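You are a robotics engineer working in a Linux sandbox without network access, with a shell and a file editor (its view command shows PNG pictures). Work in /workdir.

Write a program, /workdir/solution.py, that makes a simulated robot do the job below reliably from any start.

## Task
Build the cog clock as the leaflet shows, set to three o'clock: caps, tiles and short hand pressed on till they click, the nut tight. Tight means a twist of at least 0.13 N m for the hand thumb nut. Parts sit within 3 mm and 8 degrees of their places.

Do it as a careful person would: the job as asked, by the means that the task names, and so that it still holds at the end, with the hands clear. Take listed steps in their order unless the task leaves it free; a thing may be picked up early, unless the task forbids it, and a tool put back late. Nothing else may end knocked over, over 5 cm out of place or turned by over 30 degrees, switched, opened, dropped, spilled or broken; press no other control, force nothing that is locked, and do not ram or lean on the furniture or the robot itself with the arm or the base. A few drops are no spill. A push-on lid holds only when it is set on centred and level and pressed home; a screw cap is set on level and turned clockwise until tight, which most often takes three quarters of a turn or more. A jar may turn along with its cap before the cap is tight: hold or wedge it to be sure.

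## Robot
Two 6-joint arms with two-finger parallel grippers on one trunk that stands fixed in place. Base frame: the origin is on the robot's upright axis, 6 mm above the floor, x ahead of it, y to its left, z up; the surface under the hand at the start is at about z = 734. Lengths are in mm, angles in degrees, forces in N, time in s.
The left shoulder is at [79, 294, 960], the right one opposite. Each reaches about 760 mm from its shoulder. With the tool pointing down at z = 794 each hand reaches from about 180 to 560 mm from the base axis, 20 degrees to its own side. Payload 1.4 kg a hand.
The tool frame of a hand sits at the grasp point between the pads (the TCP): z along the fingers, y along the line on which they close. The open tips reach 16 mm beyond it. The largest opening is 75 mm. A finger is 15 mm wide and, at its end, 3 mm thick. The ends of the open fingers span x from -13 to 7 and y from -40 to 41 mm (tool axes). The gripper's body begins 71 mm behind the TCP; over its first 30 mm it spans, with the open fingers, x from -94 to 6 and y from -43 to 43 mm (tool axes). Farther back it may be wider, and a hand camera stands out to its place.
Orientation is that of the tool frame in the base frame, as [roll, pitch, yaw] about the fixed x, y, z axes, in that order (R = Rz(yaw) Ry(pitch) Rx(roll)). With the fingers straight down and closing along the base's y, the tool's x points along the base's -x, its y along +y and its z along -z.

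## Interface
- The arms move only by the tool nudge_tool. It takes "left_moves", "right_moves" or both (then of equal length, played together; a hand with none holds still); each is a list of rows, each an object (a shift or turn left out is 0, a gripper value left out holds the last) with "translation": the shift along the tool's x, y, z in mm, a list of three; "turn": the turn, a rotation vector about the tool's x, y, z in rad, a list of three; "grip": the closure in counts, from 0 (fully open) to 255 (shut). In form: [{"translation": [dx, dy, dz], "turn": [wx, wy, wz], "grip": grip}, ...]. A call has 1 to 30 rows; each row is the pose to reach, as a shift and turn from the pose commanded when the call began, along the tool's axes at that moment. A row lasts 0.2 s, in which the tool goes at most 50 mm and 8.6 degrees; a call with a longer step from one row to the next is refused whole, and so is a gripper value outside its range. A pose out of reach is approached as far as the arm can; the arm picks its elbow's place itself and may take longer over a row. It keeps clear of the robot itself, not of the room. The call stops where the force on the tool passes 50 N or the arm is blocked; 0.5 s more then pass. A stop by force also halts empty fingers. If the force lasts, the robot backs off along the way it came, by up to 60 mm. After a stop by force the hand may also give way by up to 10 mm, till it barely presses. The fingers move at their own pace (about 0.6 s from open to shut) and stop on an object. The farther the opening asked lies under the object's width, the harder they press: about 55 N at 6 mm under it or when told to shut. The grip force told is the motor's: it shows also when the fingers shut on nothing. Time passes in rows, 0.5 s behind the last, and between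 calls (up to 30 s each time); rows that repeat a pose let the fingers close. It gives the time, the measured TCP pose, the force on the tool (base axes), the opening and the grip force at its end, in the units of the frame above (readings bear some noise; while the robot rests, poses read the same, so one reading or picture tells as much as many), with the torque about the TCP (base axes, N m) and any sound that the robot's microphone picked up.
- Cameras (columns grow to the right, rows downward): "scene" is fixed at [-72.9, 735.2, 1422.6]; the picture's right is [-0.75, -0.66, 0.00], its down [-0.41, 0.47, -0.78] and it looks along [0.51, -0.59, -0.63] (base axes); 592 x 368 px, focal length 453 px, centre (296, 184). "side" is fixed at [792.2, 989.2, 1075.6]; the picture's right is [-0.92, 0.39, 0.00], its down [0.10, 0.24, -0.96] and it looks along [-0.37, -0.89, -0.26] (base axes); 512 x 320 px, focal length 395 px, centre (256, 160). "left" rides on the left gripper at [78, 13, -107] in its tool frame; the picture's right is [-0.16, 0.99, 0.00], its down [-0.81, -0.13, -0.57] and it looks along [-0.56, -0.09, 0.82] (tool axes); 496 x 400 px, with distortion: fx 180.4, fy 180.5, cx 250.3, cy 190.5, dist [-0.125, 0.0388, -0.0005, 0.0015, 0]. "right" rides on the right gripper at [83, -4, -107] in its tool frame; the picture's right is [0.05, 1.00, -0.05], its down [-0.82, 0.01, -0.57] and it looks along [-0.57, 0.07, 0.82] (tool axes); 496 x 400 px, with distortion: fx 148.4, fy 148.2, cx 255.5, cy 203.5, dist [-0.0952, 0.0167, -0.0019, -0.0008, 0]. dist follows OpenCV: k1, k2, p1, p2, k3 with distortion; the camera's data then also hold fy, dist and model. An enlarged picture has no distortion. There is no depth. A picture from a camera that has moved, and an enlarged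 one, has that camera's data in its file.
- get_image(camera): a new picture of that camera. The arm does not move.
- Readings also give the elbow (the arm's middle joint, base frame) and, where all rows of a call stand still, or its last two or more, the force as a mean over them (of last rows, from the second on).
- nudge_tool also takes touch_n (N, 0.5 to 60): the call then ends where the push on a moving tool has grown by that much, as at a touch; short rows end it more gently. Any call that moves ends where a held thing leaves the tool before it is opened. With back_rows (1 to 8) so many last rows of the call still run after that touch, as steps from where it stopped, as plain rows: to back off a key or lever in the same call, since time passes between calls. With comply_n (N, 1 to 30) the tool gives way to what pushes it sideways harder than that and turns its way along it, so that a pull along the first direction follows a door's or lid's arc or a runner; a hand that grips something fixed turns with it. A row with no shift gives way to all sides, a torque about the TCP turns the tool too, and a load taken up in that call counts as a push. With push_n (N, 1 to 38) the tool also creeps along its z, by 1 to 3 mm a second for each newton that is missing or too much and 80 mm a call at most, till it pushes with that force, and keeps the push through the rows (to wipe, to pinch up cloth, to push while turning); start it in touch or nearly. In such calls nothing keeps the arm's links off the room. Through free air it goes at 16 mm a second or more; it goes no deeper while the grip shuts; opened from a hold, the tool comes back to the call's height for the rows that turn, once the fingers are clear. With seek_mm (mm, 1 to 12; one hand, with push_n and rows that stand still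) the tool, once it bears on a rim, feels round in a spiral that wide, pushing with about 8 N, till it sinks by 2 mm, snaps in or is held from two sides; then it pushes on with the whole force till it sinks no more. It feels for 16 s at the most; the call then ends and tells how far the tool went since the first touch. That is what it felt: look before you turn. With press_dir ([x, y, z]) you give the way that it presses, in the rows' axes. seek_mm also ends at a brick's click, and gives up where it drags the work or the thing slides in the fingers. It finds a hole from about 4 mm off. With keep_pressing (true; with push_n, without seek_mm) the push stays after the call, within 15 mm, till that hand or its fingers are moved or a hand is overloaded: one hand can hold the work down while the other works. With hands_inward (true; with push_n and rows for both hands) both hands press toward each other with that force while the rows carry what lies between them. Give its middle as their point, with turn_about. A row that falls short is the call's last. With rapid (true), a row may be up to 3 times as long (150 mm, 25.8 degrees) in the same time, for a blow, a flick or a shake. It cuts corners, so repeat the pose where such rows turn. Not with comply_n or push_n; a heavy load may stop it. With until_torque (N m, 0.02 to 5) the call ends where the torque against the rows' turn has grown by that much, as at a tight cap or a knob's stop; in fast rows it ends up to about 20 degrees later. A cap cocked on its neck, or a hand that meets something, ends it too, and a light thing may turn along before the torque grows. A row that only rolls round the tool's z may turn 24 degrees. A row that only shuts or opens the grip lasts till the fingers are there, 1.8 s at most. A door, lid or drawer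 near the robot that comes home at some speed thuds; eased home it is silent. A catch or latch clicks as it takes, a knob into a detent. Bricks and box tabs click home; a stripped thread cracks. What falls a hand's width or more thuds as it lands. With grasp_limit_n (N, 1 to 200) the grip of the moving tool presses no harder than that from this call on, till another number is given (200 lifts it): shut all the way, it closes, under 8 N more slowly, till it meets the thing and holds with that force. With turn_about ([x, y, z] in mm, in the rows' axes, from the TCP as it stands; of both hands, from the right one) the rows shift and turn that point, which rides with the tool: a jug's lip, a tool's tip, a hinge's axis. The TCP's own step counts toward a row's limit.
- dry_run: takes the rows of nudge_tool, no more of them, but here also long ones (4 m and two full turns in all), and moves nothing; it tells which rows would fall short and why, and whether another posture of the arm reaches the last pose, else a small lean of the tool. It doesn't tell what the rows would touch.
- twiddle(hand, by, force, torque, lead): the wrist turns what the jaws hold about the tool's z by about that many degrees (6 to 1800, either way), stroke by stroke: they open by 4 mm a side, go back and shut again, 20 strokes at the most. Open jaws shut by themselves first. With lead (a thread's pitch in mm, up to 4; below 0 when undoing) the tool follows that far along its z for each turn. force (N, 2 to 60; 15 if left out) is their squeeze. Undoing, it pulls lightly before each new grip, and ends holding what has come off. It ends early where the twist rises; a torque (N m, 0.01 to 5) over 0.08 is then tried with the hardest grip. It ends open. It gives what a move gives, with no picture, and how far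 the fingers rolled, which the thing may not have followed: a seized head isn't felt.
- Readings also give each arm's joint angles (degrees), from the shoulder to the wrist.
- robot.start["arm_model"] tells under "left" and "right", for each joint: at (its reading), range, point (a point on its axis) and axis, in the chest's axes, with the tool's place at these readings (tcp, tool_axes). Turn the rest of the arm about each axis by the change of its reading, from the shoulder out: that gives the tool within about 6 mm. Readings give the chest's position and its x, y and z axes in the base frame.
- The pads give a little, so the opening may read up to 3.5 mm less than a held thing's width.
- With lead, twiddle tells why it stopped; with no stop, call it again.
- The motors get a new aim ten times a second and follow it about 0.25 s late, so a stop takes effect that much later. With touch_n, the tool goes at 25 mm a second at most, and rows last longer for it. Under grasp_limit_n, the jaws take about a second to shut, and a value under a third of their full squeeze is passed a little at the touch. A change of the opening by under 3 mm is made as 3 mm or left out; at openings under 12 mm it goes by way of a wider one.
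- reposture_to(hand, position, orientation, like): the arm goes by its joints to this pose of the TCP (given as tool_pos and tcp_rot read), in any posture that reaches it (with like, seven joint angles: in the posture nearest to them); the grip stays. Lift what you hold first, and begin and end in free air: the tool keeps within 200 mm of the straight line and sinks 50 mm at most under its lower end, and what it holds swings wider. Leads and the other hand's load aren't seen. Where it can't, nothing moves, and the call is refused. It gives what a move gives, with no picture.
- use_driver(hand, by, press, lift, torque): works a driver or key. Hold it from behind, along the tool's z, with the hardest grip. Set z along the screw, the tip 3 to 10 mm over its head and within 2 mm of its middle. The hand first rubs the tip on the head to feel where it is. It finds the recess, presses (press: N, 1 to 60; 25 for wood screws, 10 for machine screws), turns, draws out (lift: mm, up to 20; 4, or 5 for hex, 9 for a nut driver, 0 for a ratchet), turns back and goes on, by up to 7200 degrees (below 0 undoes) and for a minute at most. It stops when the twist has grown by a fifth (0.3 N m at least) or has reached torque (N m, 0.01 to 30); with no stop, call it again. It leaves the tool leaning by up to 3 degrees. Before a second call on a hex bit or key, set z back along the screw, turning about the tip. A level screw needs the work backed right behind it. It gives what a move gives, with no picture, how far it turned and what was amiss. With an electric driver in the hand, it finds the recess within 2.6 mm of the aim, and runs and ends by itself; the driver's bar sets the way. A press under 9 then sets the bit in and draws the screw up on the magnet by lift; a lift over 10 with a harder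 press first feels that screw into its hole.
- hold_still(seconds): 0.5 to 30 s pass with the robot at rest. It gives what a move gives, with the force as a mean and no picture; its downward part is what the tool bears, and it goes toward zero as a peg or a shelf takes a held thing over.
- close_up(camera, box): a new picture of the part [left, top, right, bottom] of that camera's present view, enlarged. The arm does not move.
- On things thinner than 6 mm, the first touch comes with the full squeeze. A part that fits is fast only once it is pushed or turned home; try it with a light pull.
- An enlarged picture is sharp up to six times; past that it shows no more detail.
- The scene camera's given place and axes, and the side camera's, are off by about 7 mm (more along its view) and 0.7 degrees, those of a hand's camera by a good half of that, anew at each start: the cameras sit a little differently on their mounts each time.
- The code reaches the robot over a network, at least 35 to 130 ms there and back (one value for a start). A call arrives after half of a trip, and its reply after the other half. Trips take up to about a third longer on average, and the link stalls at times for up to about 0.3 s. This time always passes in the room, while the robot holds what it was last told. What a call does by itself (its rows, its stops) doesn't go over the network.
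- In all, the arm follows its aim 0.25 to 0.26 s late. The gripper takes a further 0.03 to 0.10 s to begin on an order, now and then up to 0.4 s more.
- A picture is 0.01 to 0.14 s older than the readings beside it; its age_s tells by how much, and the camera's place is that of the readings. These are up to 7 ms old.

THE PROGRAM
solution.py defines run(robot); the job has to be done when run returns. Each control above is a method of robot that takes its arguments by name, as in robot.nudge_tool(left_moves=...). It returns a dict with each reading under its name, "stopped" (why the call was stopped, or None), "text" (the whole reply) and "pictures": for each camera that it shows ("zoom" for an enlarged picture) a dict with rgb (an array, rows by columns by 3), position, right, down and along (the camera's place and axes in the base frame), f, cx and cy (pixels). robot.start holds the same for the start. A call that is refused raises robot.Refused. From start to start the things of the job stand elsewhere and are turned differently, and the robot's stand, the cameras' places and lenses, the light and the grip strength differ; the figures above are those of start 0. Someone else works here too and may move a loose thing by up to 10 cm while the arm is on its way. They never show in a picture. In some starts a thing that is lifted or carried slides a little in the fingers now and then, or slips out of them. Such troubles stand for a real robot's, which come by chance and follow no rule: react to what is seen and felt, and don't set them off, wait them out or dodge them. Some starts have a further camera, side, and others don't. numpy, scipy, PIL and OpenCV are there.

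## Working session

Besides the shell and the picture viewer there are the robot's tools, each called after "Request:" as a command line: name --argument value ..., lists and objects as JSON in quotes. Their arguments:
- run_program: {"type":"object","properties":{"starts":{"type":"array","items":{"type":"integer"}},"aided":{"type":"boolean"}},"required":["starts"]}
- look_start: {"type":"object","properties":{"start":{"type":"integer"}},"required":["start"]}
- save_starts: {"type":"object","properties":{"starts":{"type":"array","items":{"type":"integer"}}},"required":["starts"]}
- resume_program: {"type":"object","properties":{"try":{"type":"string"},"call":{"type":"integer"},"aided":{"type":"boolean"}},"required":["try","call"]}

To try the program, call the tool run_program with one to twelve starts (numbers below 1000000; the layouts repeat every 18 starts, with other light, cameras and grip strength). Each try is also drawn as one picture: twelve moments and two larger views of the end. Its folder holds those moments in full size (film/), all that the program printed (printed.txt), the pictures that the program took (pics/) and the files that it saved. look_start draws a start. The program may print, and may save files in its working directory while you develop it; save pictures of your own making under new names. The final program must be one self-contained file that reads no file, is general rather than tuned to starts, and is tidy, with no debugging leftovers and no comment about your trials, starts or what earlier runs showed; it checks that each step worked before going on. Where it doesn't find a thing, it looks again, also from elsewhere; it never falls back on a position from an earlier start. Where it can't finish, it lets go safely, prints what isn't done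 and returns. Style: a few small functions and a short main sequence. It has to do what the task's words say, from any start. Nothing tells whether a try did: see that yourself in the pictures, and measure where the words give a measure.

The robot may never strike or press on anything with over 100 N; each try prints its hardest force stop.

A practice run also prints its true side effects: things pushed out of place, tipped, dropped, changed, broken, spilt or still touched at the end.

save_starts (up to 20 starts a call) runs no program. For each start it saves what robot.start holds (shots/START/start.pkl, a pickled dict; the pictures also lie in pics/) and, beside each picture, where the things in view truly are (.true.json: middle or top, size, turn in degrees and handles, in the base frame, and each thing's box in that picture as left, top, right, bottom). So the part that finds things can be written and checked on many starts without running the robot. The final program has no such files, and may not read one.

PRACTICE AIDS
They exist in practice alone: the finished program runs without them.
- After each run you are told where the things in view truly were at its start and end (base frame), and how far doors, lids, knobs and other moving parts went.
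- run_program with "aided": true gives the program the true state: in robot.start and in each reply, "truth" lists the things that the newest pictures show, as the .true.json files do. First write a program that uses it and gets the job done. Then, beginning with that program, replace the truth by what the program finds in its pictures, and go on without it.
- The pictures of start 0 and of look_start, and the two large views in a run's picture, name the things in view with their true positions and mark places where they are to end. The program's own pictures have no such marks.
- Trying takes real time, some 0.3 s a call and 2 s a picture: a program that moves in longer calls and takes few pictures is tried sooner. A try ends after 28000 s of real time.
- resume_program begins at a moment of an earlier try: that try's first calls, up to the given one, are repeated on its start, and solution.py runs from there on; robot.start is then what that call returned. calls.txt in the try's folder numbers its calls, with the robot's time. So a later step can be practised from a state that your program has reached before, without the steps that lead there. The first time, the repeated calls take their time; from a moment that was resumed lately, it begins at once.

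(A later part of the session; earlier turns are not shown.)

```bash
cd /workdir && cat src/e_*.py src/f_*.py src/g_*.py src/h_*.py
```

```text
# ---------------------------------------------------------------- the arms

DOWN = np.diag([-1., 1, -1, 1])


def tool_attitude(heading, lean=0):
    """Fingers down, the camera on the side away from the heading; lean tips the fingers along the heading."""
    return turn(heading * Z) @ turn(-lean * Y) @ DOWN


class Linkage:
    """Forward and inverse kinematics of an arm's six joints."""

    HOME = np.array([0., 0, 90, 90, 90, 0])

    def __init__(self, model, chest):
        used = [0, 1, 3, 4, 5, 6]
        self.low, self.high = np.array(model["range"])[used].T
        self.zero, self.axes = np.array(model["at"])[used], unit(np.array(model["axis"])[used])
        self.points = np.array(model["point"])[used] + chest
        attitude = Rotation.from_matrix(np.transpose(model["tool_axes"])).as_matrix()
        self.tool = at(np.add(model["tcp"], chest), attitude)
        links = self.links(self.HOME)
        self.points = np.array([apply(link, point) for link, point in zip(links, self.points)])
        self.axes = np.array([link[:3, :3] @ axis for link, axis in zip(links, self.axes)]).round()
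        self.tool, self.zero = links[-1] @ self.tool, self.HOME
        self.wrist = np.r_[self.points[5, :2], self.points[4, 2], 1]

    def links(self, angles):
        turns = [shift(point) @ turn(axis * change) @ shift(-point)
                 for point, axis, change in zip(self.points, self.axes, angles - self.zero)]
        return list(itertools.accumulate(turns, np.matmul))

    def forward(self, angles):
        return self.links(angles)[-1] @ self.tool

    def levers(self, angles, point):
        """How far a point of the hand moves along each axis (columns) for a radian of each joint (rows)."""
        return np.array([np.cross(link[:3, :3] @ axis, point - apply(link, origin))
                         for link, origin, axis in zip(self.links(angles), self.points, self.axes)])

    def heading(self, point):
        x, y = point[:2] - self.points[0, :2]
        return np.degrees(np.arctan2(y, x))

    def solve(self, poses):
        """Joint angles for a stack of tool poses, and the degrees left to the nearest limit (< 0: out of reach)."""
        base, shoulder, elbow, pitch = self.points[:4]
        change = poses @ inverse(self.tool)
        wrist = (change @ self.wrist)[:, :3] - base
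        out = norm(wrist[:, :2])
        heading = np.arctan2(wrist[:, 1], wrist[:, 0]) - (self.wrist[1] - base[1]) / out
        attitude = Rotation.from_rotvec(np.outer(-heading, Z)) * Rotation.from_matrix(change[:, :3, :3])
        slope, sway, roll = attitude.as_euler("YXZ").T

        def planar(vector):
            return vector[0] - 1j * vector[2]

        upper, fore, hand = planar(elbow - shoulder), planar(pitch - elbow), planar(self.wrist[:3] - pitch)
        span = out - 1j * wrist[:, 2] - planar(shoulder - base) - hand * np.exp(1j * slope)
        cosine = (abs(span) ** 2 - abs(upper) ** 2 - abs(fore) ** 2) / (2 * abs(upper * fore))
        bend = np.arccos(np.clip(cosine, -1, 1))
        fold = bend - np.angle(fore / upper)
        lift = np.angle(span / (upper + fore * np.exp(1j * fold)))
        angles = self.HOME + self.axes.sum(1) * np.degrees(np.c_[heading, lift, fold, slope - lift - fold, sway, roll])
        stretch = np.where(cosine < 1, np.degrees(bend) - 8, -8 - 100 * (cosine - 1))
        return angles, np.minimum(np.minimum(angles - self.low, self.high - angles).min(1), stretch)

    def angles(self, pose):
        return self.solve(pose[None])[0][0]


# ---------------------------------------------------------------- the gripper, in its tool frame

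WIDEST, FINGERTIP = 75, 16
PLAY = 12  # how much wider than a part the jaws stand when they come for it or leave it
FINGER = [(-71, -94, 6, 20), (-55, -94, 6, 20), (-45, -58, 6, 20), (-35, -41, 6, 16.8), (-12.6, -26.4, 6, 7.45),
          (14.5, -8.8, 6, 2.54), (16, -7.86, 4.5, 1.54)]  # sections: z, from x, to x, thickness


def finger_sections(opening, side):
    inner = opening / 2 + .2
    return [(np.array([(back, inner), (front, inner), (front, inner + thick), (back, inner + min(thick, 5))])[::side]
             * [1, side], z) for z, back, front, thick in FINGER]


def fingers_shape(opening):
    edges = np.vstack([loft(finger_sections(opening, side)[3:]) for side in (1, -1)])
    edges[:, 12] = OUTLINE
    return Shape([edges[edges[:, 2] > -34]])


def block(low, high):
    (x0, y0, z0), (x1, y1, z1) = low, high
    return np.array([(x, y, z) for z in (z0, z1) for x, y in ((x0, y0), (x1, y0), (x1, y1), (x0, y1))], float)


def gripper_blocks(opening):
    """The fingers and their housing, as blocks of eight corners."""
    rings = [[np.c_[polygon, [z] * 4] for polygon, z in finger_sections(opening, side)] for side in (1, -1)]
    return [np.vstack(pair) for finger in rings for pair in zip(finger, finger[1:])] + [
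        block((-94, -45, -130), (6, 45, -71))]


def skin(corners, step):
    """Points all over the faces of a block."""
    cube = corners[[0, 1, 3, 2, 4, 5, 7, 6]].reshape(2, 2, 2, 3)
    shares = [np.linspace([1, 0], [0, 1], int(norm(np.diff(cube, axis=k)).max() / step) + 2) for k in range(3)]
    points = np.einsum("ai,bj,ck,ijkn->abcn", *shares, cube)
    return points[np.pad(np.zeros(np.subtract(points.shape[:3], 2), bool), 1, constant_values=True)]


def hand_points(opening, mount):
    camera = apply(mount, block((-15, -15, -33), (15, 15, 0)))
    rod, wrist = block((0, -8, -128), (85, 8, -112)), block((-84, -40, -280), (-4, 40, -130))
    return np.vstack([skin(corners, 4 if corners[:, 2].min() > -40 else 9)
                      for corners in gripper_blocks(opening) + [camera, rod]] + [skin(wrist, 25)])


# ---------------------------------------------------------------- what stands on the bench

NOMINAL_PANEL = panel_shape()
WARMTH = {"teal": -.5, "silver": 0, "copper": .8, "blue": -.5, "red": .8, "gold": .7,
          "cap": .8, "tile": .12, "short": .1, "long": .1, "nut": .65}
STEADY_SIDES = {"tile": (0, 360, 90), "short": (22.5, 360, 45)}  # headings at which a part does not roll in the pads


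class Part:
    """A piece of the kit. Its frame lies at the foot of its hole; pose is None while its place is not known."""

    def __init__(self, name, kind, shape, seat, pin_top, sides, height, scale):
        self.name, self.kind, self.shape = name, kind, shape.scaled(scale)
        self.seat, self.pin = at(seat[:3, 3] * scale, seat), (pin_top - seat[2, 3]) * scale
        self.sides, self.middle = np.multiply(sides, scale), height * scale / 2 * Z
        self.collar = {"cog": 4.3, "cap": 3, "tile": 3.3}.get(kind, 2.1)  # the fingertips' height over its foot
        self.points = np.vstack([self.shape.edges[::2, :3], self.shape.edges[1::4, :3] * [1, 1, 0]])
        self.radius, self.warmth = norm(self.points[:, :2]).max(), WARMTH[name.split()[0]]
        self.hub = self.shape.turned_part(21 if kind == "cog" else 10) if kind in ("cog", "hand") else None
        self.round = kind in ("cog", "cap", "nut")
        self.headings = np.arange(*STEADY_SIDES.get(name.split()[0], (0, 360, 15)))
        self.poor_closing = {"hand": X, "tile": unit(np.cross(Z, seat[:3, 3]))}.get(kind, 0 * X)
        self.clicks = kind in ("cap", "tile") or name == "short hand"
        self.pose, self.trust, self.last_seen, self.done = None, 0, None, False
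        self.proud = 0  # how far above its seat it was last seen
        self.missed = []  # poses of the tool in which the fingers shut on nothing

    def lose(self, pose):
        self.pose, self.trust, self.last_seen, self.done = None, 0, apply(pose, self.middle), False


def kit(scale):
    """The parts in the leaflet's order, with the sides and heights between which the fingers can take them."""
    cogs = [("teal", 6, 16, 6, 28), ("silver", 2, 24, 4, 27.5), ("copper", 10, 20, 5, 29),
            ("blue", 4, 22, 5, 27), ("red", 8, 14, 3, 26.5), ("gold", 12, 18, 6, 29)]
    tiles = [("IX", 9, 27), ("VI", 6, 24), ("III", 3, 21), ("XII", 12, 30)]
    rows = [(f"{colour} cog", "cog", cog_shape(*form), on_dial(hour, 50, 1 if hour % 4 else 14),
             11 if hour % 4 else 32, (18, 18), 12) for colour, hour, *form in cogs]
    rows += [(f"cap at {hour}", "cap", cap_shape(), on_dial(hour, 50, 26), 32, (16, 16), 11) for hour in (4, 8, 12)]
    rows += [(f"tile {numeral}", "tile", tile_shape(numeral, length), on_dial(hour, 98), 6, (length, 18), 10)
             for numeral, hour, length in tiles]
    rows += [("short hand", "hand", hand_shape(60.3, 36.2, 7, 9, circle(4.9)), shift(0, 0, 40), 65, (18, 18), 9),
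             ("long hand", "hand", hand_shape(86.3, 62.2, 5, 8, rounded_box(8, 5.54, .01)),
              shift(0, 0, 49) @ turn(90 * Z), 65, (18, 18), 8),
             ("nut", "nut", nut_shape(), shift(0, 0, 57), 65, (17, 17), 10)]
    return [Part(*row, scale) for row in rows]


class Bench:
    """The panel's pose, the parts, and a map of how high things stand."""

    CELL, CORNER, CELLS = 1.5, np.array([140, -560]), (520, 820)

    def __init__(self):
        self.panel, self.scale, self.shape, self.parts = None, 1., NOMINAL_PANEL, []
        self.mat_pose, self.mat = None, np.array([[-370., -160], [370, 150]])
        self.clicked = False  # whether the part being put on has been heard to click

    def set_out(self, panel, scale):
        self.panel, self.scale, self.mat_pose = panel, scale, panel @ shift(-FACE_HEIGHT * scale * Z)
        self.shape, self.parts = NOMINAL_PANEL.scaled(scale), kit(scale)

    def move_panel(self, pose):
        self.panel = at((*pose[:2, 3], self.panel[2, 3]), level(pose))
        for part in self.parts:
            if part.done:
                part.pose = self.panel @ part.seat

    def cells(self, points):
        return np.clip((points[..., :2] - self.CORNER) / self.CELL, 0, np.subtract(self.CELLS, 1)).round().astype(int)

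    def local(self, points):
        return (points[..., :2] - self.mat_pose[:2, 3]) @ self.mat_pose[:2, :2]

    def inset(self, points):
        """How far the points lie within the mat's edge."""
        local = self.local(points)
        return np.minimum(local - self.mat[0], self.mat[1] - local).min(-1)

    def ground(self, points):
        return self.mat_pose[2, 3] - MAT_THICKNESS * (self.inset(points) < 0)

    def dial(self):
        """The panel's shape with the hubs, caps and tiles on it, as far as they leave each other in sight."""
        built = [part for part in self.parts if part.done]
        posts = [(*apply(part.seat, (x, y, 0))[:2], radius, foot + part.seat[2, 3], top + part.seat[2, 3])
                 for part in built for x, y, radius, foot, top in part.shape.posts]
        marks = [moved((part.shape.turned_part(10) if part.kind == "cog" else part.shape).edges[::2], part.seat)
                 for part in built if part.kind in ("cog", "cap", "tile")]
        return Shape([self.shape.edges] + marks, self.shape.posts + posts)

    def unhidden(self, view, shape, pose):
        """The shape without the edges that the clock hides from the camera, and the share that is left."""
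        local, eye = inverse(self.panel) @ pose, apply(inverse(self.panel), view.pose[:3, 3])
        posts = [np.add(post, (0, 0, 1.5, 0, 1.5)) for post in self.dial().posts if norm(post[:2] - local[:2, 3]) > 14]
        rest = Shape([shape.edges[~behind(apply(local, shape.edges[:, :3]), eye, posts)]], shape.posts)
        return rest, len(view.edges(rest, pose)[0]) / max(len(view.edges(shape, pose)[0]), 1)

    def relief(self, margin, without=None):
        """Heights over a grid of the bench, with the leaflet and the robot's shelf, all widened by the margin."""
        if self.panel is None:
            return np.zeros(self.CELLS, np.float32)
        places = np.moveaxis(np.indices(self.CELLS), 0, -1) * self.CELL + self.CORNER
        heights = np.float32(self.ground(places) + np.clip((self.local(places)[..., 1] - 240) * 2.4, 0, 300))
        heights[places[..., 0] < 170] = 895
        for thing, pose in [(self, self.panel)] + [(part, part.pose) for part in self.parts if part is not without]:
            posts = thing.shape.posts + [(0, 0, PANEL_RADIUS * self.scale, 0, 0)] * (thing is self)
            for x, y, radius, foot, top in posts if pose is not None else []:
                ends = apply(pose, [(x, y, foot), (x, y, top)])
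                (i, j), (k, m) = self.cells(ends.mean(0) + [[-radius - 2], [radius + 2]])
                inside = norm(places[i:k, j:m] - ends.mean(0)[:2]) < radius + .5
                summit = ends[:, 2].max() + radius * norm(pose[:2, 2])
                heights[i:k, j:m] = np.maximum(heights[i:k, j:m], inside * summit)
        width, widen = 2 * round(abs(margin) / self.CELL) + 1, cv2.dilate if margin > 0 else cv2.erode
        return widen(heights, cv2.getStructuringElement(cv2.MORPH_ELLIPSE, (width, width)))

    def headroom(self, relief, points, poses):
        """For each of the poses, the least height of the points over the relief."""
        if len(poses) > 100:
            return np.concatenate([self.headroom(relief, points, half) for half in np.array_split(poses, 2)])
        placed = np.float32(points) @ np.float32(poses[:, :3, :3].transpose(0, 2, 1)) + poses[:, None, :3, 3]
        cells = self.cells(placed)
        return (placed[..., 2] - relief[cells[..., 0], cells[..., 1]]).min(1)


# ---------------------------------------------------------------- moving and looking

class Failure(Exception):
    """The job cannot be finished."""


class Setback(Failure):
    """A step did not work out; it may be tried again."""


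def between(a, b, share):
    return at(a[:3, 3] + share * (b[:3, 3] - a[:3, 3]), turn(share * turn_of(b @ inverse(a))) @ a)


def paced(poses, stride, sweep=7.5):
    """Even steps of at most stride mm and sweep degrees along a line of poses, without its first."""
    costs = [max(norm(b[:3, 3] - a[:3, 3]) / stride, norm(turn_of(b @ inverse(a))) / sweep, 1e-6)
             for a, b in zip(poses, poses[1:])]
    total = np.r_[0, np.cumsum(costs)]
    marks = np.interp(np.linspace(0, total[-1], int(total[-1]) + 2)[1:-1], total, range(len(poses)))
    return [between(poses[int(mark)], poses[int(mark) + 1], mark % 1) for mark in marks] + [poses[-1]]


class Arm:
    """One arm. Its poses are true ones: the motors' readings with the joints' offsets added."""

    LAG = np.array([.2, .5, .45, .7, .7, .8])  # degrees by which friction holds each joint back
    GIVE = np.degrees(1 / np.array([300, 330, 400, 28, 28, 28]))  # degrees for each N m

    def __init__(self, robot, side, bench):
        self.robot, self.side, self.bench = robot, side, bench
        self.linkage = Linkage(robot.start["arm_model"][side], robot.start["chest position"])
        self.lens, self.offsets = robot.start["pictures"][side], np.zeros(6)
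        self.partner, self.parked = None, False
        self.note(robot.start)
        self.order, self.order_known, self.jaws = self.reading, False, WIDEST
        self.bracket = self.mount = inverse(self.reading) @ camera_pose(self.lens)
        self.part, self.hold = None, None

    def note(self, reply):
        attitude = Rotation.from_euler("xyz", reply[f"{self.side}_tcp_rot"], degrees=True).as_matrix()
        self.reading, self.opening = at(reply[f"{self.side}_tool_pos"], attitude), reply[f"{self.side}_opening"]
        self.force, self.reply = np.array(reply[f"{self.side}_contact_force"]), reply
        self.listen(reply)

    def twist(self, point):
        """The torque on the hand (N m) about the upright through a point."""
        return self.reply[f"{self.side}_wrist_torque"][2] + np.cross(self.pose[:3, 3] - point, self.force)[2] / 1000

    def listen(self, reply):
        self.bench.clicked |= bool(re.search("heard:.*(snap|click)", reply.get("text") or ""))

    def offset(self, pose, sign=1):
        return self.linkage.forward(self.linkage.angles(pose) + sign * self.offsets)

    @property
    def pose(self):
        return self.offset(self.reading)

    @property
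    def aim(self):
        return self.offset(self.order)

    def play(self, poses, jaws=None, **options):
        """Goes through the poses, one to a row where the steps allow it."""
        self.jaws = self.jaws if jaws is None else jaws
        marks = [self.order] + [self.offset(self.within_reach(pose), -1) for pose in poses]
        orders = [order for pair in zip(marks, marks[1:]) for order in paced(pair, 48, 8.3)]
        for first in range(0, len(orders), 30):
            steps = inverse(self.order) @ orders[first:first + 30]
            rows = [{"translation": step[:3, 3].tolist(), "turn": np.radians(turn_of(step)).tolist(),
                     "grip": round(255 * (1 - self.jaws / WIDEST))} for step in steps]
            self.note(self.robot.nudge_tool(**{f"{self.side}_moves": rows}, **options))
            self.order = orders[first + len(rows) - 1]
            if self.reply["stopped"] or "out of reach" in self.reply["text"]:
                for arm in (self, self.partner):
                    arm.note(self.reply)
                    arm.order, arm.order_known = arm.reading, False
                break

    def grip(self, jaws, **options):
        self.play([self.aim] * 2, jaws, **options)

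    def glide(self, pose, stride=10):
        self.play(paced([self.aim, pose], stride))

    def creep(self, pose):
        """Makes up, a little at a time, for what the fingertips fall short of the pose, unless they are held back."""
        for _ in range(8):
            error = apply(pose - self.pose, FINGERTIP * Z)
            if norm(error) < 1.2 or norm(self.force) > 18:
                break
            self.play([shift(unit(error) * min(.6 * norm(error), 1.3)) @ self.aim])

    def shaken(self, pose):
        """A dying shake about the pose, which frees the joints of their friction."""
        angles = self.linkage.angles(pose)
        sizes = np.linspace(1.8, .5, 8) * (-1) ** np.arange(8)
        return [self.linkage.forward(angles + size * self.LAG) for size in sizes] + [pose]

    def stirred(self, start, end):
        """A way between two poses on which the wrist makes the fingertips circle by a few millimetres."""
        return [self.linkage.forward(self.linkage.angles(self.within_reach(between(start, end, row / 10)))
                                     + 1.7 * self.LAG * [0, 0, 0, np.cos(1.4 * row), np.sin(1.4 * row), 0])
                for row in range(11)] + [end]

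    def loaded(self, pose, force):
        """The pose to order so that the fingertips, held back at this pose, push with the force (a vector)."""
        angles = self.linkage.angles(pose)
        torques = self.linkage.levers(angles, apply(pose, FINGERTIP * Z)) @ force / 1000
        return self.linkage.forward(angles + self.GIVE * torques)

    def within_reach(self, pose):
        """The pose, leant outward about the fingertips as far as it takes to reach it."""
        axis, tip = turn(self.linkage.heading(pose[:3, 3]) * Z)[:3, 1], apply(pose, FINGERTIP * Z)
        for lean in range(60):
            leant = shift(tip) @ turn(-lean * axis) @ shift(-tip) @ pose
            if self.linkage.solve(leant[None])[1][0] > 0:
                return leant
        raise Setback(f"the {self.side} arm cannot reach there")

    def anchor(self):
        """Orders the present pose outright, since rows count from the last order and any stop leaves it unknown."""
        attitude = Rotation.from_matrix(self.order[:3, :3]).as_euler("xyz", degrees=True)
        with contextlib.suppress(self.robot.Refused):
            self.note(self.robot.reposture_to(hand=self.side, position=self.order[:3, 3].tolist(),
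                                              orientation=attitude.tolist(),
                                              like=list(self.reply[f"{self.side}_joint angles"])))
            self.order_known = True

    def park(self):
        if not self.parked:
            self.cross(at(self.linkage.points[0] * [1, 1.2, 0] + [250, 0, 980], tool_attitude(0)))
            self.parked = True

    def travel(self, goal, **options):
        self.partner.park()
        self.parked = False
        self.cross(goal, **options)

    def cross(self, goal, jaws=None, settle=False):
        """Goes up, across and down to the goal, no higher than it takes to clear everything."""
        start, bench = self.aim, self.bench
        line = np.array([self.linkage.forward(angles) for angles in
                         np.linspace(self.linkage.angles(start), self.linkage.angles(goal), 50)])
        points = hand_points(max(self.opening, jaws or 0), self.mount)
        if self.part:
            points = np.vstack([points, apply(self.hold, self.part.points)])
        room = bench.headroom(bench.relief(14, self.part), points, line)
        heights = line[:, 2, 3] + np.maximum(16 - room, 0)
        line[:, 2, 3] = np.minimum(np.maximum.accumulate(heights), np.maximum.accumulate(heights[::-1])[::-1])
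        up, across, down = ([self.within_reach(pose) for pose in leg] for leg in
                            (paced([start, line[0]], 5), line, paced([line[-1], goal], 5)))
        rows = paced([start] + up, 20) + up[-1:]
        if not self.order_known:
            self.play(rows)
            self.anchor()
            rows = []
        rows += paced(across, 30) + across[-1:] + paced(across[-1:] + down, 15)
        self.play(rows + (self.shaken(rows[-1]) if settle else rows[-1:]), jaws)
        if self.reply["stopped"] or "other arm" in self.reply["text"]:
            raise Setback(self.reply["stopped"] or "the arms are in each other's way")

    def look(self, centre, radius):
        """An enlarged picture of what lies within the radius of a point."""
        lens, middle = self.lens, apply(inverse(self.pose @ self.mount), centre)
        rim = middle + radius * np.array([X, -X, .8 * Y, -.8 * Y])
        rays = np.c_[np.clip(rim[:, :2] / max(middle[2], 1), -1.8, 1.8), np.ones(4)]
        matrix = np.array([[lens["f"], 0, lens["cx"]], [0, lens["fy"], lens["cy"]], [0, 0, 1]])
        pixels = cv2.projectPoints(rays, np.zeros(3), np.zeros(3), matrix, np.array(lens["dist"]))[0][:, 0]
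        low, high = np.clip([pixels.min(0), pixels.max(0)], 0, lens["rgb"].shape[1::-1]).round()
        if min(high - low) < 12:
            raise Setback("the place is out of the camera's sight")
        reply = self.robot.close_up(camera=self.side, box=np.r_[low, high].tolist())
        self.listen(reply)
        picture = reply["pictures"]["zoom"]
        tool = self.offset(camera_pose(picture) @ inverse(self.bracket))
        view = View(picture, tool @ self.mount)
        for corners in gripper_blocks(self.opening):
            view.cover(apply(tool, corners + .7 * np.sign(corners - corners.mean(0))))
        return view

    def viewpoints(self, centre, distance):
        """Poses from which the camera sees the point past the fingertips, the most upright first."""
        heading = self.linkage.heading(centre)
        choices = sorted(itertools.product(range(-10, 61, 5), (0, -20, 20), (0, -40, 40, -80, 80)),
                         key=lambda c: abs(c[0]) + abs(c[1]) + abs(c[2]) / 4)
        sight = self.mount[:3, 3] + distance * unit(np.array([-.17, 0, 1]))
        poses = np.array([shift(centre) @ tool_attitude(heading, lean) @ turn(sway * X) @ turn(roll * Z) @ shift(-sight)
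                          for lean, sway, roll in choices])
        poses = poses[self.linkage.solve(poses)[1] > 8]
        return poses[self.bench.headroom(self.bench.relief(14), hand_points(WIDEST, self.mount), poses) > 25]
```

```bash
cd /workdir && cat src/i_*.py src/j_*.py src/k_*.py
```

```text
# ---------------------------------------------------------------- finding the panel and the arms' errors

def sight_panel(view, guess, turns):
    """The panel at its nominal size, fitted to a picture from a rough guess, or None."""
    for span in (50, 12):
        guess = fit_rim(view, guess, 114, span)
    quality, pose = match(view, NOMINAL_PANEL, [guess @ turn(by * Z) for by in turns], 6, grain=1.5)
    return pose if quality > .35 else None


def darkest_disc(view, height):
    places = np.dstack([*np.mgrid[150:800:5, -400:500:5], np.full((130, 180), height)])
    pixels = view.project(places)
    seen, light = np.float32(sample(view.clear, pixels)), np.log(sample(view.smooth, pixels).mean(2) + 30)
    radius = norm(np.dstack(np.mgrid[-170:171:5, -170:171:5]))
    inside, around = (cv2.filter2D(seen * light, -1, zone) / (cv2.filter2D(seen, -1, zone) + 1)
                      for zone in np.float32([radius < 105, abs(radius - 150) < 15]))
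    return places.reshape(-1, 3)[(seen * (places[..., 0] > 330) * (around - inside)).argmax()]


def find_panel(arm):
    """Looks for a dark disc from one place after another."""
    for spot in np.array([(400, 100), (380, 260), (340, -30), (450, 180)]):
        arm.travel(at((*spot, 970), tool_attitude(arm.linkage.heading(spot), 15)))
        centre = darkest_disc(arm.look(apply(arm.pose, (0, 0, 200)), 300), 777)
        pose = sight_panel(arm.look(centre, 190), at(centre, turn(-90 * Z)), range(-30, 31, 2))
        if pose is not None:
            return level(pose)
    raise Setback("the clock panel is nowhere to be seen")


def spread(arm, poses, count):
    """Some of the poses, as unlike each other in their joint angles as can be."""
    angles = arm.linkage.solve(poses)[0] * [3, 1, 1, 1, 2, .5]
    chosen = [0]
    while len(chosen) < count:
        chosen.append(norm(angles[:, None] - angles[chosen]).min(1).argmax())
    return poses[sorted(chosen, key=lambda index: angles[index, 5])]


def find_fingers(arm):
    """Sets the camera's place on the hand by where it sees the fingertips."""
    view = arm.look(apply(arm.pose, 2 * Z), 48)
    view.pose, view.clear[3:-3, 3:-3] = arm.bracket, 1
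    guesses = [shift(depth * arm.bracket[:3, 2]) for depth in range(-12, 13, 3)]
    quality, pose = match(view, fingers_shape(arm.jaws), guesses, 12, doubt=(.3, .3, 6), grain=.5)
    return quality, inverse(pose) @ arm.bracket


def gather_sightings(arm, bench):
    """Pairs of joint readings and the camera's pose over the panel; the best view of the fingers sets the mount."""
    sightings, mounts = [], []
    poses = np.concatenate([arm.viewpoints(bench.panel[:3, 3], distance)[:50] for distance in (250, 350)])
    for pose in spread(arm, poses, 8):
        arm.travel(pose, jaws=55)
        view = arm.look(bench.panel[:3, 3], 175)
        panel = sight_panel(view, bench.panel, range(-14, 15, 2))
        if len(mounts) < 3:
            mounts.append(find_fingers(arm))
        if panel is not None:
            sightings.append((arm.linkage.angles(view.pose @ inverse(arm.mount)), inverse(panel) @ view.pose))
    if len(sightings) < 4:
        raise Setback(f"the {arm.side} camera does not make out the panel")
    arm.mount = max(mounts, key=lambda hit: hit[0])[1]
    return sightings


def calibrate(arms, bench):
    """Finds the joints' offsets, the cameras' mounts and the panel's pose and size that explain all sightings."""
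    bench.set_out(find_panel(arms[0]), 1.)
    sightings = [gather_sightings(arm, bench) for arm in arms]

    def unpack(x):
        panel = shift(x[:3]) @ bench.panel @ turn(x[3] * Z)
        return panel, .96 + x[4], [(own[:6], turn(own[6:]) @ arm.mount) for arm, own in zip(arms, x[5:].reshape(2, 9))]

    def misfit(x):
        panel, scale, errors = unpack(x)
        rows = [x / np.r_[50, 50, 50, 20, .04, np.tile([1, 1, 1, 3, 3, 3, .4, .4, .4], 2)]]
        for arm, (offsets, mount), pairs in zip(arms, errors, sightings):
            for angles, camera in pairs:
                seen = panel @ at(camera[:3, 3] * scale, camera) @ inverse(mount)
                error = inverse(arm.linkage.forward(angles + offsets)) @ seen
                rows += [error[:3, 3] / .8, turn_of(error) / .25]
        return np.concatenate(rows)

    panel, scale, errors = unpack(least_squares(misfit, np.zeros(23), loss="soft_l1", x_scale="jac").x)
    bench.set_out(panel, scale)
    for arm, (offsets, mount) in zip(arms, errors):
        arm.offsets, arm.mount = offsets, mount


# ---------------------------------------------------------------- finding the parts

SURE = .32  # the least merit of a match that is believed


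def attitudes(part, thorough):
    """Ways in which the part may lie, grouped by slant; a cog's or a hand's turn about its own axis is found later."""
    upright = [SPINS[::9] if part.kind == "tile" else SPINS[:1]]
    if not thorough:
        return upright
    if part.hub:
        return upright + [SPINS[::20] @ turn(by * X) for by in (11, 24)]
    if part.kind == "tile":
        return upright + [SPINS[::9] @ turn(180 * X)] + [
            np.vstack([SPINS[::6] @ turn(by * axis) for axis in (X, Y, -X, -Y)]) for by in (18, 33, 48, 90)]
    return upright + [SPINS[::9] @ turn(by * X) for by in (30, 60, 90, 135, 180)[:3 if part.kind == "nut" else 5]]


def rate(view, part, quality, pose):
    """A match, marked down for a wrong colour, a slant, or a nut without its hole: (merit, pose, part)."""
    off_colour = max(abs(view.warmth(apply(pose, part.middle)) - part.warmth) - .3, 0)
    if part.kind == "nut" and tilt(pose) < 35:
        quality -= np.clip(.33 - view.quality(part.shape.turned_part(4), pose), 0, .15)
    return quality - .6 * off_colour - .07 * (tilt(pose) > 6), pose, part


def recognise(view, part, spot, thorough):
    hits = []
    for group in attitudes(part, thorough):
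        guesses = [at(spot, attitude) @ shift(-part.middle) for attitude in group]
        if part.hub:
            hubs = [match(view, part.hub, [guess], 30, (1, 1, 6), tries=1 if thorough else 2)[1] for guess in guesses]
            guesses = [view.spin(part.shape, hub) for hub in hubs]
        doubt, tries = ((8, 8, 10), 4) if thorough else ((.7, 8, 10), 1 if part.hub else 3)
        hits.append(rate(view, part, *match(view, part.shape, guesses, 2 if part.hub else 22, doubt, .7, tries)))
    return max(hits, key=lambda hit: hit[0])


def identify(view, bench, spot, thorough, expected=()):
    """Takes note of the loose part that lies at a point, unless a better match for it is known elsewhere."""
    loose = sorted((part for part in bench.parts[::-1] if not part.done), key=lambda part: -part.trust)
    loose = {part.name.split(" at ")[0]: part for part in loose}.values()
    eye = view.pose[:3, 3]
    taken = [apply(part.pose, part.middle) - eye for part in bench.parts if part.pose is not None]

    def free(hit):
        ray = unit(apply(hit[1], hit[2].middle) - eye)
        return all(norm(np.cross(ray, place)) > 11 for place in taken)

    def best_of(hits):
        return max(filter(free, hits), default=(0, None, None),
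                   key=lambda hit: hit[0] + .12 * bool(hit[2].hub) + .05 * (hit[2].pose is None))

    hits = [*expected] + [recognise(view, part, spot, False) for part in loose]
    merit, _, likeliest = best_of(hits)
    hits += [recognise(view, part, spot, True) for part in loose
             if merit < .5 and (thorough and part.pose is None or part is likeliest and merit > .2)]
    merit, pose, part = best_of(hits)
    if merit > SURE and merit > part.trust:
        part.pose, part.trust = pose, merit


def busy_spots(view, centre, radius):
    """Pixels where edges of many directions meet, unlike wood grain and straight borders; the nearest first."""
    steps = np.arange(-radius, radius)
    places = centre + steps[:, None, None] * X + steps[:, None] * Y
    pixels = view.project(places)
    colour = cv2.GaussianBlur(np.log(sample(view.image, pixels) + 20), (0, 0), 1)
    slopes = np.gradient(colour, axis=0) + 1j * np.gradient(colour, axis=1)
    doubled = (slopes ** 2).sum(2) * cv2.erode(sample(view.clear, pixels), np.ones((9, 9)))
    doubled = np.dstack([doubled.real, doubled.imag]) / (abs(doubled)[..., None] + .1 ** 2)
    business = cv2.GaussianBlur(norm(doubled), (0, 0), 7) - norm(cv2.GaussianBlur(doubled, (0, 0), 7))
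    peaks = (business == cv2.dilate(business, np.ones((31, 31)))) & (business > .05) & (norm(places - centre) < radius)
    return pixels[peaks][np.argsort(norm(places[peaks] - centre))]


def find_mat(views, bench):
    """Sets the mat's edges by the lighter border that runs along them."""
    for side, axis in np.ndindex(2, 2):
        outward = np.arange(*((280, 440), (122, 200))[axis])
        local = ((2 * side - 1) * outward[:, None] * (X, Y)[axis]
                 + np.linspace(-1, 1, 70)[:, None, None] * (130 * Y, 330 * X)[axis])
        points, rise = apply(bench.mat_pose, local), np.zeros(len(outward) - 4)
        for view in views:
            pixels = view.project(points)
            light = np.log(sample(view.smooth, pixels).mean(2) + 10)
            seen = sample(view.clear, pixels).all(1) & (norm(points - view.pose[:3, 3]) < 450).all(1)
            rise += np.clip(light[seen, 4:] - light[seen, :-4], -.15, .15).sum(0)
        first = (rise >= rise.max() / 2).argmax()
        bench.mat[side, axis] = (2 * side - 1) * (outward[first + rise[first:first + 7].argmax()] + 2 + MAT_BORDER)


def scan(arms, centre, wanted, effort):
    """Looks down on a stretch of the bench for the wanted parts; with more effort, from a less usual side."""
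    arm = min(arms, key=lambda arm: norm(centre - arm.linkage.points[0]))
    bench, poses = arm.bench, arm.viewpoints(centre, 290)
    if len(poses) == 0:
        return []
    arm.travel(poses[min(25 * (effort // 2), len(poses) - 1)], jaws=0)
    wide = arm.look(centre, 200)
    for pixel in busy_spots(wide, centre + 5 * Z, 160):
        spot, above = (wide.on_level(pixel, pose[2, 3] + 5) for pose in (bench.mat_pose, bench.panel))
        on_panel = norm(above - bench.panel[:3, 3]) < PANEL_RADIUS
        spot, (x, y) = above if on_panel else spot, abs(bench.local(spot))
        known = [wide.project(apply(part.pose, part.points)) for part in bench.parts
                 if part.pose is not None and not part.done]
        if all(part.pose is not None for part in wanted):
            break
        if on_panel and (effort == 0 or wanted[0].last_seen is None):
            continue
        if x < 520 and y < 230 + 20 * effort and all(norm(pixels - pixel).min() > 7 for pixels in known):
            identify(arm.look(spot, 75), bench, spot, effort > 0)
    return [wide]


def stretches(bench):
    """The middles of stretches that cover the bench, in a line from its right to its left."""
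    return apply(bench.mat_pose, [(x, y * (-1) ** column * (1 if x else 1.4), 0)
                                  for column, x in enumerate((330, 170, 0, -170, -330)) for y in (-115, 115)])


def survey(arms, bench):
    """Looks over the whole bench, taking no loose part's place for granted."""
    for part in bench.parts:
        if not part.done:
            part.pose, part.trust = None, 0
    find_mat([view for centre in stretches(bench) for view in scan(arms, centre, bench.parts, 0)], bench)


def search(arms, part):
    """Looks for a part where it was last seen, and then everywhere."""
    bench, centres = arms[0].bench, list(stretches(arms[0].bench))
    if part.last_seen is not None:
        near = np.r_[part.last_seen[:2], bench.mat_pose[2, 3]]
        centres = sorted([near] + centres, key=lambda centre: norm(centre - near))
    for _ in range(2):
        for effort, centre in itertools.product((1, 2), centres):
            scan(arms, centre, [part], effort)
            if part.pose is not None:
                return
        survey(arms, bench)
    if part.pose is None:
        raise Failure(f"the {part.name} is nowhere to be seen")


# ---------------------------------------------------------------- choosing grips

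def tumbled(part):
    return part.pose is not None and tilt(part.pose) > 55


def grips(part, any_way=False):
    """Poses of the tool in the part's frame, by heading and form, with the fingertips just above its foot."""
    def grip(heading, lean, x):
        if any_way:
            return shift(part.middle) @ tool_attitude(heading, lean) @ shift(-x, 0, 1 - FINGERTIP)
        rise = part.collar + max(np.subtract((5, -8), x) * np.sin(np.radians(lean)))
        rise += 1.5 * (part.kind == "hand" and closes_poorly(part, tool_attitude(heading)))
        return shift(rise * Z) @ tool_attitude(heading, lean) @ shift(-x, 0, -FINGERTIP)

    if any_way:
        forms = [(lean, -1) for lean in range(-180, 180, 5)]
    else:
        forms = [(lean, min(lean / 8 - 1, 4)) for lean in range(-40, 61, 5)] + [(lean, -6) for lean in (-15, -5, 5)]
    return np.array([[grip(heading, *form) for form in forms] for heading in part.headings])


def closes_poorly(part, grip):
    """Whether the jaws close along a hand's blade, or along the panel's rim, where they let it tip under a tile."""
    return abs(grip[..., :3, 1] @ part.poor_closing) > .6


def width(part, grip):
    return part.sides[abs(grip[..., :2, 1]).argmax(-1)]


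def strain(arm, tools):
    """How awkward each pose of the tool is for the arm; infinite where it cannot be had."""
    angles, margin = arm.linkage.solve(tools.reshape(-1, 4, 4))
    lean = angle(-tools[..., 2, :3].reshape(-1, 3), np.array([.14, 0, 1]))
    cost = (lean / 20) ** 2 + (np.maximum(55 - angles[:, 2], 0) / 16) ** 2 + (angles[:, 5] / 120) ** 2
    return np.where((margin > 2) & (lean < 50), cost + 4 / np.maximum(margin, 1), np.inf).reshape(tools.shape[:-2])


def trouble(arm, part, pose, holds):
    """The strain of each grip with the part at this pose, and the lack of room for it."""
    tools, widths, bench = pose @ holds, width(part, holds), arm.bench
    cost = strain(arm, tools) + 1.3 * closes_poorly(part, holds)
    for margin, most in ((-3, 6), (1.5, np.inf), (6, 1)):
        relief = bench.relief(margin, part)
        for size in np.unique(widths):
            some = (widths == size) & (cost < np.inf)
            lack = np.maximum(-bench.headroom(relief, hand_points(size + PLAY, arm.mount), tools[some]), 0)
            cost[some] += np.minimum((lack / 3) ** 2, most)
    return cost


def seating_trouble(arm, part, holds):
    cost = 2 * trouble(arm, part, arm.bench.panel @ part.seat, holds)
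    return cost.min(0) if part.round else cost


def resting_lean(holds):
    """The tool's lean for setting the part down, upright or else on its side, and how unwelcome that is."""
    lean = np.degrees(np.arctan2(-holds[..., 2, 0], -holds[..., 2, 2]))
    on_side = abs(lean - 7) > 78
    lean = lean - 90 * np.sign(lean) * on_side
    return np.clip(lean, -33, 47), ((lean - np.clip(lean, -33, 47)) / 12) ** 2 + 14 * on_side


def choose_grip(arms, part, detour):
    """The best arm and grip for the part, and whether it can go to its seat without being set down on the way."""
    holds, plans = grips(part, tumbled(part)), []
    seatings = [np.array(99.) if tumbled(part) else seating_trouble(arm, part, holds) for arm in arms]
    by_stages = min(seating.min() for seating in seatings) + detour + resting_lean(holds)[1]
    points = apply(part.pose, part.points)
    resting = shift(np.clip((arms[0].bench.ground(points) - points[:, 2]).max(), 0, 6) * Z) @ part.pose
    off_centre = np.maximum(((holds[..., :3, 3] - part.middle) * holds[..., :3, 0]).sum(-1) - 1, 0)
    for arm, seating in zip(arms, seatings):
        direct = (seating < by_stages) & (not tumbled(part))
        costs = trouble(arm, part, resting, holds) + np.where(direct, seating, by_stages) + (off_centre / 5) ** 2
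        for missed in part.missed:
            costs += 8 * np.exp(4 * (((resting @ holds) * missed)[..., :3, :3].sum((-1, -2)) - 3))
        plans.append((costs.min(), arm, holds.reshape(-1, 4, 4)[costs.argmin()], direct.flat[costs.argmin()]))
    cost, *plan = min(plans, key=lambda plan: plan[0])
    if cost == np.inf:
        part.lose(part.pose)
        raise Setback(f"the {part.name} is out of reach")
    return plan


def choose_seat(arm):
    """The held part's pose on the panel; a round one is turned as suits the arm."""
    part, spins = arm.part, SPINS[::3] if arm.part.round else SPINS[:1]
    costs = trouble(arm, part, arm.bench.panel @ part.seat, spins @ inverse(arm.hold))
    return part.seat @ spins[costs.argmin()], costs.min()


def choose_rest(arms, arm):
    """A pose of the tool that sets the held part on the mat where it is easily taken again for its seat."""
    part, bench, holds = arm.part, arm.bench, grips(arm.part)
    carried = apply(arm.hold, part.points[::2])
    points = np.vstack([hand_points(arm.opening + PLAY, arm.mount), carried])
    attitude = tool_attitude(0, resting_lean(inverse(arm.hold))[0])
    above = shift(*-apply(attitude @ arm.hold, part.middle)[:2], -apply(attitude, points)[:, 2].min()) @ attitude
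    spots = apply(bench.mat_pose, [(x, y, 0) for x in range(-320, 321, 20) for y in range(-140, 141, 20)])
    spots = spots[(bench.inset(spots) > 30) & (norm(spots - bench.panel[:3, 3]) > PANEL_RADIUS + 40)]
    places = (np.array([shift(spot) for spot in spots])[:, None] @ SPINS[::10]).reshape(-1, 4, 4)
    onward = []
    for taker in arms:
        seating = np.broadcast_to(seating_trouble(taker, part, holds), holds.shape[:2]).ravel()
        best = seating.argsort(kind="stable")[:24:3] if part.round else seating.argsort()[:6]
        tools = (places @ level(above @ arm.hold))[:, None] @ holds.reshape(-1, 4, 4)[best]
        onward.append((strain(taker, tools) + seating[best]).min(1))
    costs = strain(arm, places @ above) + np.min(onward, 0)
    best = costs.argsort()[:800]
    tools, costs = places[best] @ above, costs[best]
    for margin, weight in ((6, 10), (20, 1)):
        costs += weight * np.clip(-bench.headroom(bench.relief(margin, part), points, tools) - .5, 0, 2)
    return tools[costs.argmin()]


def choose_prop(arm, tool):
    """A pose in which the other hand bears on the panel over a foot, well clear of this one; None if there is none."""
    other, bench = arm.partner, arm.bench
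    points, busy = hand_points(0, other.mount), KDTree(apply(tool, hand_points(arm.opening + PLAY, arm.mount)))
    feet = apply(bench.panel, [on_dial(hour + 1.5, 104 * bench.scale)[:3, 3] for hour in range(0, 12, 3)])
    on_its_side = sorted(feet, key=lambda foot: -foot[1] * other.linkage.points[0, 1])[:2]
    foot = max(on_its_side, key=lambda foot: norm(foot - tool[:3, 3]))
    poses = np.array([shift(foot) @ tool_attitude(other.linkage.heading(foot) + swerve, lean) @ turn(roll * Z)
                      @ shift(-FINGERTIP * Z)
                      for swerve in range(-40, 41, 20) for lean in range(10, 60, 6) for roll in range(-90, 91, 30)])
    lack = -bench.headroom(bench.relief(3), points, poses)
    poses[:, 2, 3] += lack
    gaps = np.array([busy.query(apply(pose, points[::20]))[0].min() for pose in poses])
    costs = strain(other, poses) + (160 / (gaps + 1)) ** 2 + (lack / 4) ** 2
    return poses[costs.argmin()] if costs.min() < 25 and norm(foot - tool[:3, 3]) > 120 else None
```

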